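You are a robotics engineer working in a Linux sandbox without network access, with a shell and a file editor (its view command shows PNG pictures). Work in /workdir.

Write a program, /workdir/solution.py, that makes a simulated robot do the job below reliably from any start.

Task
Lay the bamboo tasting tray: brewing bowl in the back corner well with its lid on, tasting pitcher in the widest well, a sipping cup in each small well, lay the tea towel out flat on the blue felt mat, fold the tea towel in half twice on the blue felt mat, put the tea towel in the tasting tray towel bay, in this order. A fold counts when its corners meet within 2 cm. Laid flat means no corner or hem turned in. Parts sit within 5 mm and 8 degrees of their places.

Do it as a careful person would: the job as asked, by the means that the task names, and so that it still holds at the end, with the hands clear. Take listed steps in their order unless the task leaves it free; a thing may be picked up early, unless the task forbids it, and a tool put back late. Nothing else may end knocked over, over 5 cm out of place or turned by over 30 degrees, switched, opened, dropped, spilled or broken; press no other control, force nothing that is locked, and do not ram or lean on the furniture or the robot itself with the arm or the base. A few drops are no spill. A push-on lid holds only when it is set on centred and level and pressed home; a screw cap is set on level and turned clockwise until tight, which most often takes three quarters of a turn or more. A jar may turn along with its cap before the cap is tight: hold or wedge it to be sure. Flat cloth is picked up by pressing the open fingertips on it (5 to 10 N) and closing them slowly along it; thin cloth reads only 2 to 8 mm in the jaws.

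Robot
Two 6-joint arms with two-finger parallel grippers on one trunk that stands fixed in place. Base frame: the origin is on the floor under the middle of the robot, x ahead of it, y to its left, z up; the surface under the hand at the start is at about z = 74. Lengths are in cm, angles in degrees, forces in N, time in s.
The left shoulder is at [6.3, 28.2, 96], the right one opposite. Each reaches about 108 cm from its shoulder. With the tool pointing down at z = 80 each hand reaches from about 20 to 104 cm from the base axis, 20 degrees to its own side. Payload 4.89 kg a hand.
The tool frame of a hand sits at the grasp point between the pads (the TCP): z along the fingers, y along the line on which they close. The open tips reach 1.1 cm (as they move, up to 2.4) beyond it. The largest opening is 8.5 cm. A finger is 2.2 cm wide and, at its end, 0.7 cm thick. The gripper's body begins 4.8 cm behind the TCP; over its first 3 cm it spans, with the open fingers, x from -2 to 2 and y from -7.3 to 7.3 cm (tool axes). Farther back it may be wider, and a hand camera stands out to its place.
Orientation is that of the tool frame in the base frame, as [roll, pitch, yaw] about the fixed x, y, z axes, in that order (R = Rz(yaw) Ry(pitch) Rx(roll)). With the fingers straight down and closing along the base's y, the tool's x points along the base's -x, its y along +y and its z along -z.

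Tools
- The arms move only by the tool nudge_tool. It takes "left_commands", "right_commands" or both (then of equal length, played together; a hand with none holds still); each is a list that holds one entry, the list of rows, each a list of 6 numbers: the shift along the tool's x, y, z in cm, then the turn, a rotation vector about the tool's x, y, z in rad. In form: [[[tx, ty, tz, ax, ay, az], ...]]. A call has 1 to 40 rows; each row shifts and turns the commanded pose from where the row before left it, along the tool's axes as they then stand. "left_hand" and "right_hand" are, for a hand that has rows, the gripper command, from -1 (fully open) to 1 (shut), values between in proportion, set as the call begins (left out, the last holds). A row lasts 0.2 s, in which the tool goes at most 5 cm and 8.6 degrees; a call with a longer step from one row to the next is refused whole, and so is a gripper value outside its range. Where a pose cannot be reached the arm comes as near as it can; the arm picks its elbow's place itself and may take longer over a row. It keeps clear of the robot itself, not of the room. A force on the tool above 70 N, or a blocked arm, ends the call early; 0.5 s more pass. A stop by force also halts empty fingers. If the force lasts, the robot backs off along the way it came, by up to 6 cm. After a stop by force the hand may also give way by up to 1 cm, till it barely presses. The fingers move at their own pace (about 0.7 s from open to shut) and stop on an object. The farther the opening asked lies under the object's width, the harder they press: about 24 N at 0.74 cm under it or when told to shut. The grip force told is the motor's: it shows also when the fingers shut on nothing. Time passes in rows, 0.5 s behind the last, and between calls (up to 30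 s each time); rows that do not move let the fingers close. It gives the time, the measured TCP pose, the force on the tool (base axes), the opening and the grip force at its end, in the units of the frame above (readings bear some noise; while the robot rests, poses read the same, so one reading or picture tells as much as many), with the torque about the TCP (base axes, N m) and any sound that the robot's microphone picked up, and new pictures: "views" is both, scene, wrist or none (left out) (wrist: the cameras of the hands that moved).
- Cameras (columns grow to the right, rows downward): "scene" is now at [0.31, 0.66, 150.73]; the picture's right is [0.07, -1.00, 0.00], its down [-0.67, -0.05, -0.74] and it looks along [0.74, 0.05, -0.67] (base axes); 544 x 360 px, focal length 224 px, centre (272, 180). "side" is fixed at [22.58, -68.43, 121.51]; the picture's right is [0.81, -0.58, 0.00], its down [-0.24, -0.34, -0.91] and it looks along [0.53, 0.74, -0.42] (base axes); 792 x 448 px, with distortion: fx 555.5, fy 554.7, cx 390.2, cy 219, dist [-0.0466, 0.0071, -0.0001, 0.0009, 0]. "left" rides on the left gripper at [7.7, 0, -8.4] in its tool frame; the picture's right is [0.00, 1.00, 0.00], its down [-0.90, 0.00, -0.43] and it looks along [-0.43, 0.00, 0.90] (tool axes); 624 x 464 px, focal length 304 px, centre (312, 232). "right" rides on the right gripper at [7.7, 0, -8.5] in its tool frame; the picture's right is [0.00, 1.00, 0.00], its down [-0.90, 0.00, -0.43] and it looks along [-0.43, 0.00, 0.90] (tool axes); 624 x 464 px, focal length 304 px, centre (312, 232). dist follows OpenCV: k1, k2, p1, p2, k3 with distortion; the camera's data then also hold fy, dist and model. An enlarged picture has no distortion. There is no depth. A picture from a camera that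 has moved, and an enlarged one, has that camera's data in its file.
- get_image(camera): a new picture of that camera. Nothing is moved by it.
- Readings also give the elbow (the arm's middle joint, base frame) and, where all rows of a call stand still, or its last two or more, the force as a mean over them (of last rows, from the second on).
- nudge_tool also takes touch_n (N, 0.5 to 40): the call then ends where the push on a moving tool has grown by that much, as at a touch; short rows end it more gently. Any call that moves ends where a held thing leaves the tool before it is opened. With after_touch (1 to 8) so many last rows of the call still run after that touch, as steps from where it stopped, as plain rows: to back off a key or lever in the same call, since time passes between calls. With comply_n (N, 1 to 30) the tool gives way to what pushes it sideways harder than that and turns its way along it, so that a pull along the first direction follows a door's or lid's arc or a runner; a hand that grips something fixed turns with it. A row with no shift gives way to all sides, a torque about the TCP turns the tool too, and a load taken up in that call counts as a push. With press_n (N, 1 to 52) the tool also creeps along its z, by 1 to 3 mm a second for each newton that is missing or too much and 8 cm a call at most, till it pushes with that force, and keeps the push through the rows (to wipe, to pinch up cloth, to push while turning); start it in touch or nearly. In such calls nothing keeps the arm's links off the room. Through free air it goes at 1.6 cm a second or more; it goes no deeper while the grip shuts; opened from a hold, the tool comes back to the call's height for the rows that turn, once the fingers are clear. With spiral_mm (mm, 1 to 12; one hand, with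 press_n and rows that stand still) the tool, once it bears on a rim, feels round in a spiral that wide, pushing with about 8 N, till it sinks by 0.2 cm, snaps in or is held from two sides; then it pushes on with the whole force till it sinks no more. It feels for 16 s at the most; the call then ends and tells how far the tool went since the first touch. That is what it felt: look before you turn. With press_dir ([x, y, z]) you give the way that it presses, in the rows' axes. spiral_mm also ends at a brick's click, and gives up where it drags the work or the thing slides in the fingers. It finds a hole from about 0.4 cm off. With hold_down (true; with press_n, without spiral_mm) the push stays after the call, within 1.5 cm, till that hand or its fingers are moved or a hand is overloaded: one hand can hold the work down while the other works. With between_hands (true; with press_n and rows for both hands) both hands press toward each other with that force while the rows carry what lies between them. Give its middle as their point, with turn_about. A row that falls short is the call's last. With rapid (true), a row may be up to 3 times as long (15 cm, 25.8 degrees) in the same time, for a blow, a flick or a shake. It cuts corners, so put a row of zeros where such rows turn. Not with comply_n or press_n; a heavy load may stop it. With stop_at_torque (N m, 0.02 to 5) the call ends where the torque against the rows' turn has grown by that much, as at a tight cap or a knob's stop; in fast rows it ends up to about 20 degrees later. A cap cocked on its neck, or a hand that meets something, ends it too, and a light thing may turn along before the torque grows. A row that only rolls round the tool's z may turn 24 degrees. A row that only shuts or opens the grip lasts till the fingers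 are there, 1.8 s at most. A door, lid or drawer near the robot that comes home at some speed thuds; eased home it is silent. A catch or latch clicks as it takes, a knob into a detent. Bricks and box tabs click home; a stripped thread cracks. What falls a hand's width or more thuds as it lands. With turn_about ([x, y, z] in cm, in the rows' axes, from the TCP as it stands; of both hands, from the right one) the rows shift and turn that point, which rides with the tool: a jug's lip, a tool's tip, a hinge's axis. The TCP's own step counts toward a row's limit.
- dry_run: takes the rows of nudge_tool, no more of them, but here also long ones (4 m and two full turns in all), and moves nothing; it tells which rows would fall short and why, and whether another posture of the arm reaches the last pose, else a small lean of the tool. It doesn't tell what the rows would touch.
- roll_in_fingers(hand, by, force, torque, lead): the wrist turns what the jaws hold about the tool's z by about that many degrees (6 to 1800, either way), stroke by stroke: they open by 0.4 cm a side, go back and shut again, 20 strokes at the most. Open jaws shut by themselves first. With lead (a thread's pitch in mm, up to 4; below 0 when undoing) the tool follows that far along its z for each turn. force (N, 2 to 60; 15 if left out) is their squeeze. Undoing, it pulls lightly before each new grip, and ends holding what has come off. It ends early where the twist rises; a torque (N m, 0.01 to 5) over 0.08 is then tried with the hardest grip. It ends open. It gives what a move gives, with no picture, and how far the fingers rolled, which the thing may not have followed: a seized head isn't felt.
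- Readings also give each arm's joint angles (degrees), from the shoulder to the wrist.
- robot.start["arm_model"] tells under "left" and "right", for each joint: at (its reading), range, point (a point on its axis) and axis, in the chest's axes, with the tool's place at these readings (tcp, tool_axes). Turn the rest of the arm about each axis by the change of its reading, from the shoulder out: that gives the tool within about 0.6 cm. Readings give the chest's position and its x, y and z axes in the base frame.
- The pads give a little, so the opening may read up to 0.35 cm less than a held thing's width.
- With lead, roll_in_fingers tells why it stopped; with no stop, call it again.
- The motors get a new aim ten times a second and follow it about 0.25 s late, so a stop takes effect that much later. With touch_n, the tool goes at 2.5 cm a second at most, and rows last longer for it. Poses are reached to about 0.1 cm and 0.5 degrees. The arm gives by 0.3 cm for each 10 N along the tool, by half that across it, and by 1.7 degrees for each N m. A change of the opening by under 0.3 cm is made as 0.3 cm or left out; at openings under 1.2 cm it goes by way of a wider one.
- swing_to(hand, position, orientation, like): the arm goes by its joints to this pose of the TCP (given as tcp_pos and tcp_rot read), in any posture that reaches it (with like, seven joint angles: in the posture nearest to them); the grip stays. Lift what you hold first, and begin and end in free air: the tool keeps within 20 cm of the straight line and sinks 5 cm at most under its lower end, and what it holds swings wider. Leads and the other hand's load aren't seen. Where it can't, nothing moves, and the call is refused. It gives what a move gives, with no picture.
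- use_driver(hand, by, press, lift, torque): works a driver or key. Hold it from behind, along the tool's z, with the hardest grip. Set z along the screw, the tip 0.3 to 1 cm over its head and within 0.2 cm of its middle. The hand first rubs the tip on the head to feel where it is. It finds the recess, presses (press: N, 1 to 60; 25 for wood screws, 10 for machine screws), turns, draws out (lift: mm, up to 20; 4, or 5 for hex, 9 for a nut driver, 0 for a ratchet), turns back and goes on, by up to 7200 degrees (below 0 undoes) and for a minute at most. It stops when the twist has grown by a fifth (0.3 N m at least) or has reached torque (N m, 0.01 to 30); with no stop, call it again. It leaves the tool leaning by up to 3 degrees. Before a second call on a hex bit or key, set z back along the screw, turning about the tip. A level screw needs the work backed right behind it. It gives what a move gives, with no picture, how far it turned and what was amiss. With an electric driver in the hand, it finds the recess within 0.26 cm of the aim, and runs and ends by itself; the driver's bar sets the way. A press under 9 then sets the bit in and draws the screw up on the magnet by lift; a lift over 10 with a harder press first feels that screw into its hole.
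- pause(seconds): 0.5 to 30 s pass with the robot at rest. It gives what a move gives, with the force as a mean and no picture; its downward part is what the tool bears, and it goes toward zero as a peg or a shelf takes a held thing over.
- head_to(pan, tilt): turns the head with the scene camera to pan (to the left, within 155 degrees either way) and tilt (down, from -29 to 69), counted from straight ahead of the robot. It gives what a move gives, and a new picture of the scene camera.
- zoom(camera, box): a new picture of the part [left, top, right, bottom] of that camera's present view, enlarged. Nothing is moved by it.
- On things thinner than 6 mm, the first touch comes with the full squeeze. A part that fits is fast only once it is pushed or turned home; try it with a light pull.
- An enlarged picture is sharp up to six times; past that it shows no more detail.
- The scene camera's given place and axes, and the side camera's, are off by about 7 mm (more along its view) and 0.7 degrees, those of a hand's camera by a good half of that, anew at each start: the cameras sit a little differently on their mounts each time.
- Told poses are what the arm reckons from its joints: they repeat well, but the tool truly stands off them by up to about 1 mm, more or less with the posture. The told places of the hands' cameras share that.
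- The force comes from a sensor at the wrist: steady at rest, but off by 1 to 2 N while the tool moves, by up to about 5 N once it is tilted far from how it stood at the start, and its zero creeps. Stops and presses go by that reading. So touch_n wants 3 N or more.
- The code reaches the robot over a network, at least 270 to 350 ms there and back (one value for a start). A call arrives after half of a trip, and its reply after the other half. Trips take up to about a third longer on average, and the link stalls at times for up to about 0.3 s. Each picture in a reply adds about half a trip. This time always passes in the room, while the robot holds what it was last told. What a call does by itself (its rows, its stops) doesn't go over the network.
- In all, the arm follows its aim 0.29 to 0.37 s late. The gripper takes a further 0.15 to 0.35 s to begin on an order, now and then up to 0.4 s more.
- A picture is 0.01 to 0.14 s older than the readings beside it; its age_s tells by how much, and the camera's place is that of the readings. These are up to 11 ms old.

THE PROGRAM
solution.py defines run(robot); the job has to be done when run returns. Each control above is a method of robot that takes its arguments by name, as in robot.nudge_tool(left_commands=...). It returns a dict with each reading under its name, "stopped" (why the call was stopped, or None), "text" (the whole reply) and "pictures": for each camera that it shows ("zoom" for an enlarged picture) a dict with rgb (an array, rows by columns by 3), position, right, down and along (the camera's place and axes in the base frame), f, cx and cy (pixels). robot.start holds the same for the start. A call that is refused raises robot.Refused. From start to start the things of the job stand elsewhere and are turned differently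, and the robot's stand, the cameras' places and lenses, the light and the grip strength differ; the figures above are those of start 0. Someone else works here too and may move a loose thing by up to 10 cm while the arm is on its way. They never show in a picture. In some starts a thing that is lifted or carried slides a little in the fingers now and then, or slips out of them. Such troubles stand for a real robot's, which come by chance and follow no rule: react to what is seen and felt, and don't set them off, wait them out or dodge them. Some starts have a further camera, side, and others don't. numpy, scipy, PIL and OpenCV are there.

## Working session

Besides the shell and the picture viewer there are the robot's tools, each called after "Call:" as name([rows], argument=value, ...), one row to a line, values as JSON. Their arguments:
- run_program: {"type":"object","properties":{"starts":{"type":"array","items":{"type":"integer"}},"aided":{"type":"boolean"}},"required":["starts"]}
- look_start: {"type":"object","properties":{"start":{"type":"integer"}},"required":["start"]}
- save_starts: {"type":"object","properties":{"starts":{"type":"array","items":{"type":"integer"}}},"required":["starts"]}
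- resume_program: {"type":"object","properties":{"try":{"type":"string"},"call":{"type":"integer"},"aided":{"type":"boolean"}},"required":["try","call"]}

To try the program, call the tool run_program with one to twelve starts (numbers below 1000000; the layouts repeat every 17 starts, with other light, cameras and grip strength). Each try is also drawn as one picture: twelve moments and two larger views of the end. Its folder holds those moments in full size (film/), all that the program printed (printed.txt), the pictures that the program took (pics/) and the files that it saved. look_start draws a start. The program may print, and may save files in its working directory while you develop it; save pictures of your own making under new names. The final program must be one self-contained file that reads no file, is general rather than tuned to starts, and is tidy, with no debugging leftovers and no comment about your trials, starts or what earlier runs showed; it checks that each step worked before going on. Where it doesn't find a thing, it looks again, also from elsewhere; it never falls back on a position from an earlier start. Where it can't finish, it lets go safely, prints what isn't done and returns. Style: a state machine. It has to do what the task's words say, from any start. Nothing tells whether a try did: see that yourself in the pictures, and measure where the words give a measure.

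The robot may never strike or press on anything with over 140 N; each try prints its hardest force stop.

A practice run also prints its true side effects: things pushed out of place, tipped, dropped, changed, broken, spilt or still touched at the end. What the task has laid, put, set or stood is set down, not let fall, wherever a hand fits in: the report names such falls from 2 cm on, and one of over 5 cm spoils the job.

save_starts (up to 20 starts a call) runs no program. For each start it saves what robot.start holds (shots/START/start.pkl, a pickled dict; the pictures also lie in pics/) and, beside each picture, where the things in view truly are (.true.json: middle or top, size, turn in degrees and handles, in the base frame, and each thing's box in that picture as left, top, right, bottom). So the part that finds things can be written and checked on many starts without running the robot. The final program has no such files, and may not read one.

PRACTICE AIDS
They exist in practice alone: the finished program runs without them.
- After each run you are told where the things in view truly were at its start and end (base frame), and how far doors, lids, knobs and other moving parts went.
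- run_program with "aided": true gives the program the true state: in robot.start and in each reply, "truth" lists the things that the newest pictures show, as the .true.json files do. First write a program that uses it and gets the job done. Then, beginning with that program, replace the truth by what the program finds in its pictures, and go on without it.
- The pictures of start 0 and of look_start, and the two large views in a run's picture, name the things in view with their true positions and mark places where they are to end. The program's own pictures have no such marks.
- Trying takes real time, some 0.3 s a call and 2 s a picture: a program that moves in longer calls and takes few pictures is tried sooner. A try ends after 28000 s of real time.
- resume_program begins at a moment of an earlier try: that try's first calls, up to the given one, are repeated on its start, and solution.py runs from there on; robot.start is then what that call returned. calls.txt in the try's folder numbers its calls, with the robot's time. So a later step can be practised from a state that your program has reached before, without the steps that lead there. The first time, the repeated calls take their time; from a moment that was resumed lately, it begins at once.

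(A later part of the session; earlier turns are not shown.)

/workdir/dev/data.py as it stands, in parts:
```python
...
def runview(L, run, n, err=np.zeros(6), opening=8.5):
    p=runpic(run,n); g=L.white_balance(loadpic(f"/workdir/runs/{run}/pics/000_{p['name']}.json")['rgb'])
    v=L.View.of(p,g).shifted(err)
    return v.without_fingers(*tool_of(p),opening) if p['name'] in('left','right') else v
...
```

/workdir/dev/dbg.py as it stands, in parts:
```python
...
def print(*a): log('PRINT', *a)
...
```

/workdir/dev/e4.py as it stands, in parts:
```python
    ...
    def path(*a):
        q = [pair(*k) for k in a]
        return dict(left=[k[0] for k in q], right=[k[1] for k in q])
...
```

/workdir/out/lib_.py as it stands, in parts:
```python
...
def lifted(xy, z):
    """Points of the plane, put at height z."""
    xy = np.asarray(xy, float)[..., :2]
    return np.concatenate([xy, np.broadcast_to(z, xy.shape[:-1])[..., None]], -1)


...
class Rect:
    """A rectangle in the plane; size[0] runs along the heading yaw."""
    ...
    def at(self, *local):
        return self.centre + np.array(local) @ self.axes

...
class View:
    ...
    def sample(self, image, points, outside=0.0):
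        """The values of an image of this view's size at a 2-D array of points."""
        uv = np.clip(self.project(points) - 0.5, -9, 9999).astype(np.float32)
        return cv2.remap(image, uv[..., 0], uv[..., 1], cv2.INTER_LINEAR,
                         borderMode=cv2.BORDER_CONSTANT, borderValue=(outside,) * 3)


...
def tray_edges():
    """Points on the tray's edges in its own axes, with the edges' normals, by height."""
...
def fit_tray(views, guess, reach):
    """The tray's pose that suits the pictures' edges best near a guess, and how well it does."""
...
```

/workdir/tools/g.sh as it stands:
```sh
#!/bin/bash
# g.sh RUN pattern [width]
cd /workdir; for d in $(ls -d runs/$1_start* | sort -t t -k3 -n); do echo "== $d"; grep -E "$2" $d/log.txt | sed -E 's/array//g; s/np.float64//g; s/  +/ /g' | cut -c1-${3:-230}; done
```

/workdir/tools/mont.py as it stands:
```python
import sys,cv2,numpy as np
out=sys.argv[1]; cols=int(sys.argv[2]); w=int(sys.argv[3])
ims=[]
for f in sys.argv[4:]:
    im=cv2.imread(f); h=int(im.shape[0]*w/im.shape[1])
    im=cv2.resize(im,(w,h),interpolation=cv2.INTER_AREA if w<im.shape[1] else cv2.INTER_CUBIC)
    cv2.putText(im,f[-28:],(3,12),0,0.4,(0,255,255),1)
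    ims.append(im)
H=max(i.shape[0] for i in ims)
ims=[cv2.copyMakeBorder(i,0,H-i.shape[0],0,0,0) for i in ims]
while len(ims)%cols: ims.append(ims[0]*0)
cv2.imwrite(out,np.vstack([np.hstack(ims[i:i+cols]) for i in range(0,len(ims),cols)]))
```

View /workdir/out/m.png

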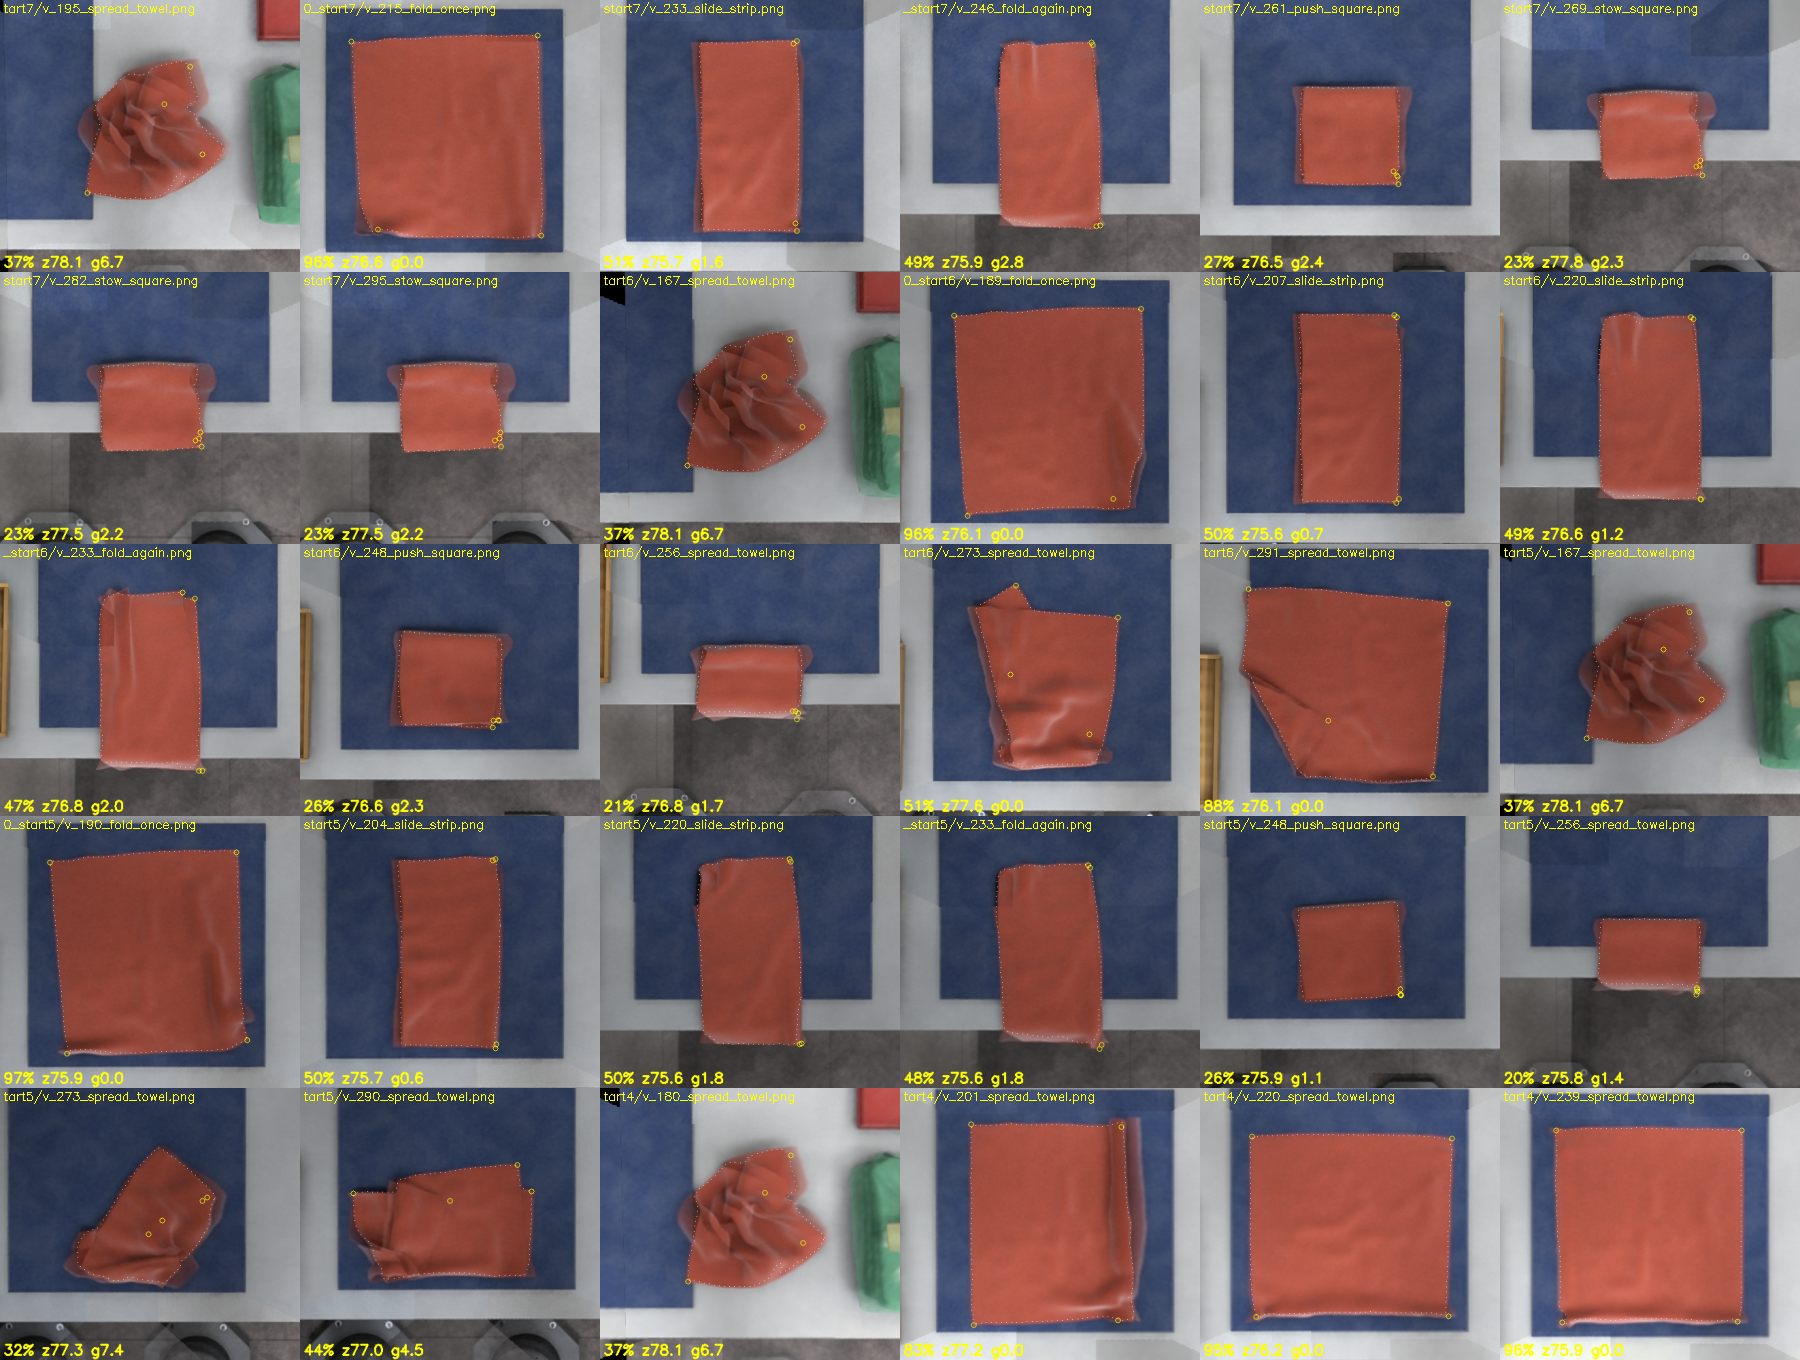

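```bash
cd /workdir; tools/g.sh 030 "^(CLAMP|VARIANT)" 200 | awk 'NR%1==0' | grep -vE "\[2[789]\.[0-9]* " ; cat out/t8.py | head -40; grep -E "^  \[" runs/030_start11/log.txt | sed -n 30,50p | cut -c1-170
```

```text
== runs/030_start0
VARIANT -15.0
CLAMP [0.41, 0.43] {'left': 4.97, 'right': 4.97} [14.3 14.2] before [[56.2, -11.4, 79.0], [57.6, -11.7, 78.7], [57.6, -11.7, 78.6], [57.1, -11.6, 79.1]]
== runs/030_start1
VARIANT -28.0
CLAMP [0.41, 0.43] {'left': 5.61, 'right': 5.07} [14.1 14.1] before [[56.2, -12.2, 79.1], [57.5, -12.3, 78.7], [57.4, -12.4, 78.6], [56.6, -12.0, 79.1]]
== runs/030_start2
VARIANT -40.0
CLAMP [0.39, 0.39] {'left': 5.11, 'right': 4.88} [14.2 14.1] before [[56.4, -11.7, 79.2], [57.7, -11.8, 78.8], [57.7, -12.1, 78.7], [56.8, -11.5, 79.2]]
== runs/030_start3
VARIANT -15.0
CLAMP [0.39, 0.39] {'left': 5.07, 'right': 4.76} [14.1 14.1] before [[57.0, -11.7, 79.1], [57.9, -11.5, 78.8], [57.8, -11.9, 78.7], [57.9, -11.3, 79.0]]
== runs/030_start4
VARIANT -28.0
== runs/030_start5
VARIANT -40.0
== runs/030_start6
VARIANT -15.0
== runs/030_start7
VARIANT -28.0
== runs/030_start8
VARIANT -40.0
CLAMP [0.4, 0.4] {'left': 5.79, 'right': 5.4} [14.2 14.1] before [[56.1, -11.7, 79.3], [57.5, -12.1, 78.8], [57.5, -12.2, 78.7], [56.6, -11.6, 79.3]]
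== runs/030_start9
VARIANT -15.0
CLAMP [0.39, 0.39] {'left': 4.89, 'right': 4.56} [14. 14.] before [[57.2, -11.7, 79.1], [58.0, -11.6, 78.7], [58.0, -11.6, 78.6], [58.0, -11.8, 78.9]]
== runs/030_start10
VARIANT -28.0
CLAMP [0.36, 0.4] {'left': 5.26, 'right': 4.99} [14.1 14.1] before [[56.3, -11.9, 79.1], [57.7, -11.7, 78.8], [57.6, -11.9, 78.7], [56.9, -11.9, 79.2]]
== runs/030_start11
VARIANT -40.0
import sys,pickle; sys.path.insert(0,'/workdir')
import solution as S, numpy as np
from solution import *
import builtins; print=builtins.print
class R: start=pickle.load(open('/workdir/shots/0/start.pkl','rb'))
b=Body(R); mat=Rect(np.array([81,-5.5]),0.,np.array([36.,35.])); b.walls=mat.centre+(TABLE_BACK,TABLE_LEFT)+WALL_GAP; c=Folding(b,mat)
for T in ({'left':180,'right':0},{'left':360,'right':0},{'left':180,'right':180}):
  for span in (14,17,19.5,21,24,26):
    print(T,span,[[round(b.room(c.abreast(mat.centre+(x,y),z,span,T)),1) for x,y,z in L] for L in LAYS])
  [30 t=51.2 62s n=5 ] l [75.89, 35.53, 97.01] F[1.0, 0.0, 0.3] w=8.5 g=0.0 
  [31 pic left]
  [32 t=59.4 84s n=7 ] l [98.44, 44.24, 88.81] F[1.1, 0.7, 0.7] w=8.5 g=0.0 
  [33 pic left]
  [34 t=61.7 88s n=4 ] l [98.31, 44.22, 82.46] F[0.9, 0.3, 0.4] w=8.11 g=0.0 
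  [35 pic left]
  [36 t=63.5 90s n=2 ] l [98.3, 44.21, 88.94] F[1.3, 0.8, 0.2] w=8.11 g=0.0 
  [37 t=65.2 92s n=1 ] l [98.3, 44.2, 88.99] F[1.4, 0.9, 0.3] w=8.5 g=0.0 
  [38 t=67.2 94s n=5 ] l [89.97, 35.48, 97.03] F[1.2, -0.1, 0.5] w=8.5 g=0.0 
  [39 pic left]
  [40 t=69.6 96s n=5 ] l [75.86, 35.51, 97.02] F[1.5, 0.7, 0.8] w=8.5 g=0.0 
  [41 pic left]
  [42 t=72.3 100s n=6 ] l [85.89, 18.48, 96.83] F[0.9, 0.3, 0.4] w=8.5 g=0.1 
  [43 pic left]
  [44 t=74.7 103s n=5 ] l [79.89, 2.52, 97.0] F[1.0, 0.8, 0.2] w=8.5 g=0.2 
  [45 pic left]
  [46 t=83.1 122s n=13 ] l [106.36, 46.16, 88.86] F[2.1, 0.0, -0.2] w=8.5 g=0.0 
  [47 pic left]
  [48 t=85.4 125s n=4 ] l [106.26, 46.13, 82.39] F[2.5, 0.2, -0.4] w=8.23 g=0.0 
  [49 pic left]
  [50 t=89.3 129s n=12 {'touch_n': 5}] l [106.24, 46.09, 78.88] F[1.9, 0.0, 0.1] w=8.23 g=0.1 
```

```bash
cd /workdir && grep -nE "^  \[|PRINT" runs/030_start11/log.txt | sed -n 51,64p | cut -c1-150; ls runs/030_start11/pics | sed -n 1,80p | tr '\n' ' '; grep -h HELD runs/030_start[0129]/log.txt | cut -c1-200
```

```text
54:  [51 t=90.9 131s n=1 ] l [106.23, 46.09, 78.89] F[1.6, 0.1, 0.5] w=6.36 g=20.5 
55:  [52 pic left]
56:  [53 t=93.5 135s n=6 ] l [106.27, 46.1, 83.32] F[1.9, 0.3, -0.2] w=6.36 g=19.9 
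58:  [54 pic left]
59:  [55 t=97.5 140s n=13 ] l [78.01, 50.12, 83.11] F[2.5, 0.1, -0.7] w=6.36 g=19.3 
61:  [56 pic left]
62:PRINT The tray is no longer where it was.
63:  [57 t=101.7 146s n=12 ] l [106.23, 46.11, 83.28] F[1.6, 0.1, -0.7] w=6.36 g=19.4 
64:  [58 t=103.0 148s n=2 ] l [106.23, 46.1, 83.26] F[1.5, 0.3, -0.8] w=6.36 g=19.7 
65:  [59 t=109.8 156s n=29 {'touch_n': 3.5}] l [106.21, 46.09, 79.69] F[1.7, 0.2, -0.4] w=6.36 g=19.4 
67:  [60 t=111.2 158s n=2 ] l [106.22, 46.09, 79.71] F[1.8, 0.0, -0.6] w=6.36 g=20.1 
68:  [61 t=114.2 162s n=17 {'touch_n': 3.5}] l [106.26, 46.09, 78.9] F[2.1, 0.3, 0.7] w=6.36 g=20.1 stopped in row 11 (left hand): the force on the to
69:  [62 t=115.7 163s n=1 ] l [106.26, 46.09, 78.89] F[1.7, 0.5, 0.2] w=8.11 g=0.1 
70:  [63 t=117.9 165s n=5 ] l [106.27, 46.09, 86.83] F[1.8, 0.1, 0.0] w=8.11 g=0.0 
000_left.json 000_left.png 000_right.json 000_right.png 000_scene.json 000_scene.png 000_side.json 000_side.png 001_scene.json 001_scene.png 004_right.json 004_right.png 007_right.json 007_right.png 010_right.json 010_right.png 012_right.json 012_right.png 015_right.json 015_right.png 019_left.json 019_left.png 021_left.json 021_left.png 024_left.json 024_left.png 027_left.json 027_left.png 029_left.json 029_left.png 032_left.json 032_left.png 034_left.json 034_left.png 037_left.json 037_left.png 039_left.json 039_left.png 042_left.json 042_left.png 044_left.json 044_left.png 049_left.json 049_left.png 051_left.json 051_left.png 054_left.json 054_left.png 056_left.json 056_left.png 059_left.json 059_left.png 061_left.json 061_left.png 065_left.json 065_left.png 067_left.json 067_left.png 070_left.json 070_left.png 084_left.json 084_left.png 086_left.json 086_left.png 088_left.json 088_left.png 091_left.json 091_left.png 094_left.json 094_left.png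 096_left.json 096_left.png 100_left.json 100_left.png 102_left.json 102_left.png 104_left.json 104_left.png 117_left.json 117_left.png HELD [[57.4, -12.4, 78.0], [83.0, -12.0, 74.5], [83.5, -11.9, 74.7], [58.1, -12.5, 78.0]] [ 59.18 -10.33  77.65]
HELD [[56.2, -11.4, 79.0], [57.6, -11.7, 78.7], [57.6, -11.7, 78.6], [57.1, -11.6, 79.1]] [59.73 -9.56 78.27]
HELD [[57.4, -12.1, 78.0], [83.3, -10.8, 74.5], [83.7, -10.9, 74.7], [57.8, -11.9, 78.0]] [59.17 -9.74 77.62]
HELD [[56.2, -12.2, 79.1], [57.5, -12.3, 78.7], [57.4, -12.4, 78.6], [56.6, -12.0, 79.1]] [ 59.83 -10.13  78.2 ]
HELD [[57.3, -12.4, 78.2], [83.0, -11.9, 74.5], [83.3, -12.1, 74.7], [57.7, -12.1, 78.2]] [59.19 -9.88 77.69]
HELD [[56.4, -11.7, 79.2], [57.7, -11.8, 78.8], [57.7, -12.1, 78.7], [56.8, -11.5, 79.2]] [59.77 -9.98 78.28]
HELD [[57.6, -12.1, 78.1], [83.0, -11.9, 74.5], [83.2, -12.0, 74.7], [58.1, -12.2, 78.1]] [59.27 -9.99 77.69]
HELD [[57.2, -11.7, 79.1], [58.0, -11.6, 78.7], [58.0, -11.6, 78.6], [58.0, -11.8, 78.9]] [59.83 -9.66 78.22]
```

```bash
cd /workdir && python3 tools/mont.py out/m.png 3 420 runs/030_start11/pics/{054,059,061}_left.png
```

```text
(no output)
```

View /workdir/out/m.png

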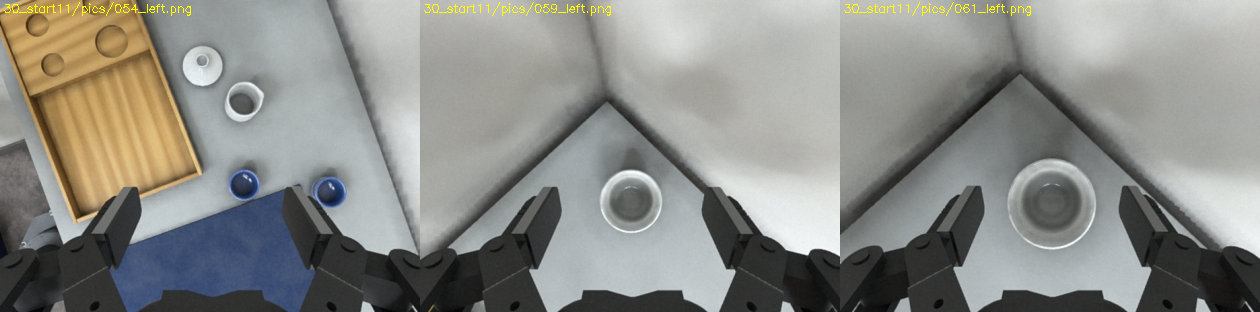

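```bash
cd /workdir && python3 tools/mont.py out/m.png 3 420 runs/030_start11/pics/{065,067,070}_left.png; cat > out/t10.py <<'EOF'
import sys,glob,pickle,re,numpy as np
sys.path.insert(0,'/workdir/dev'); import data
L=data.lib()
v=data.runview(L,'030_start11',70,opening=6.36)
tray=L.Rect(np.array([73.4,36.6]),1.0,L.TRAY_SIZE)
print(L.fit_tray([v],tray,0.45))
for z,m in L.tray_edges().items():
    P=np.array([L.lifted(tray.at(*p),z) for p,_ in m]); print(z,len(P),v.sample(v.clear,P[None]).sum())
EOF
python3 out/t10.py
```

```text
(Rect(centre=array([72.9, 36.6]), yaw=np.float64(-0.9500000000000002), size=array([21.6, 35.6])), np.float64(0.11418596450051974))
76.2 192 31.84375
75.8 120 32.0
```

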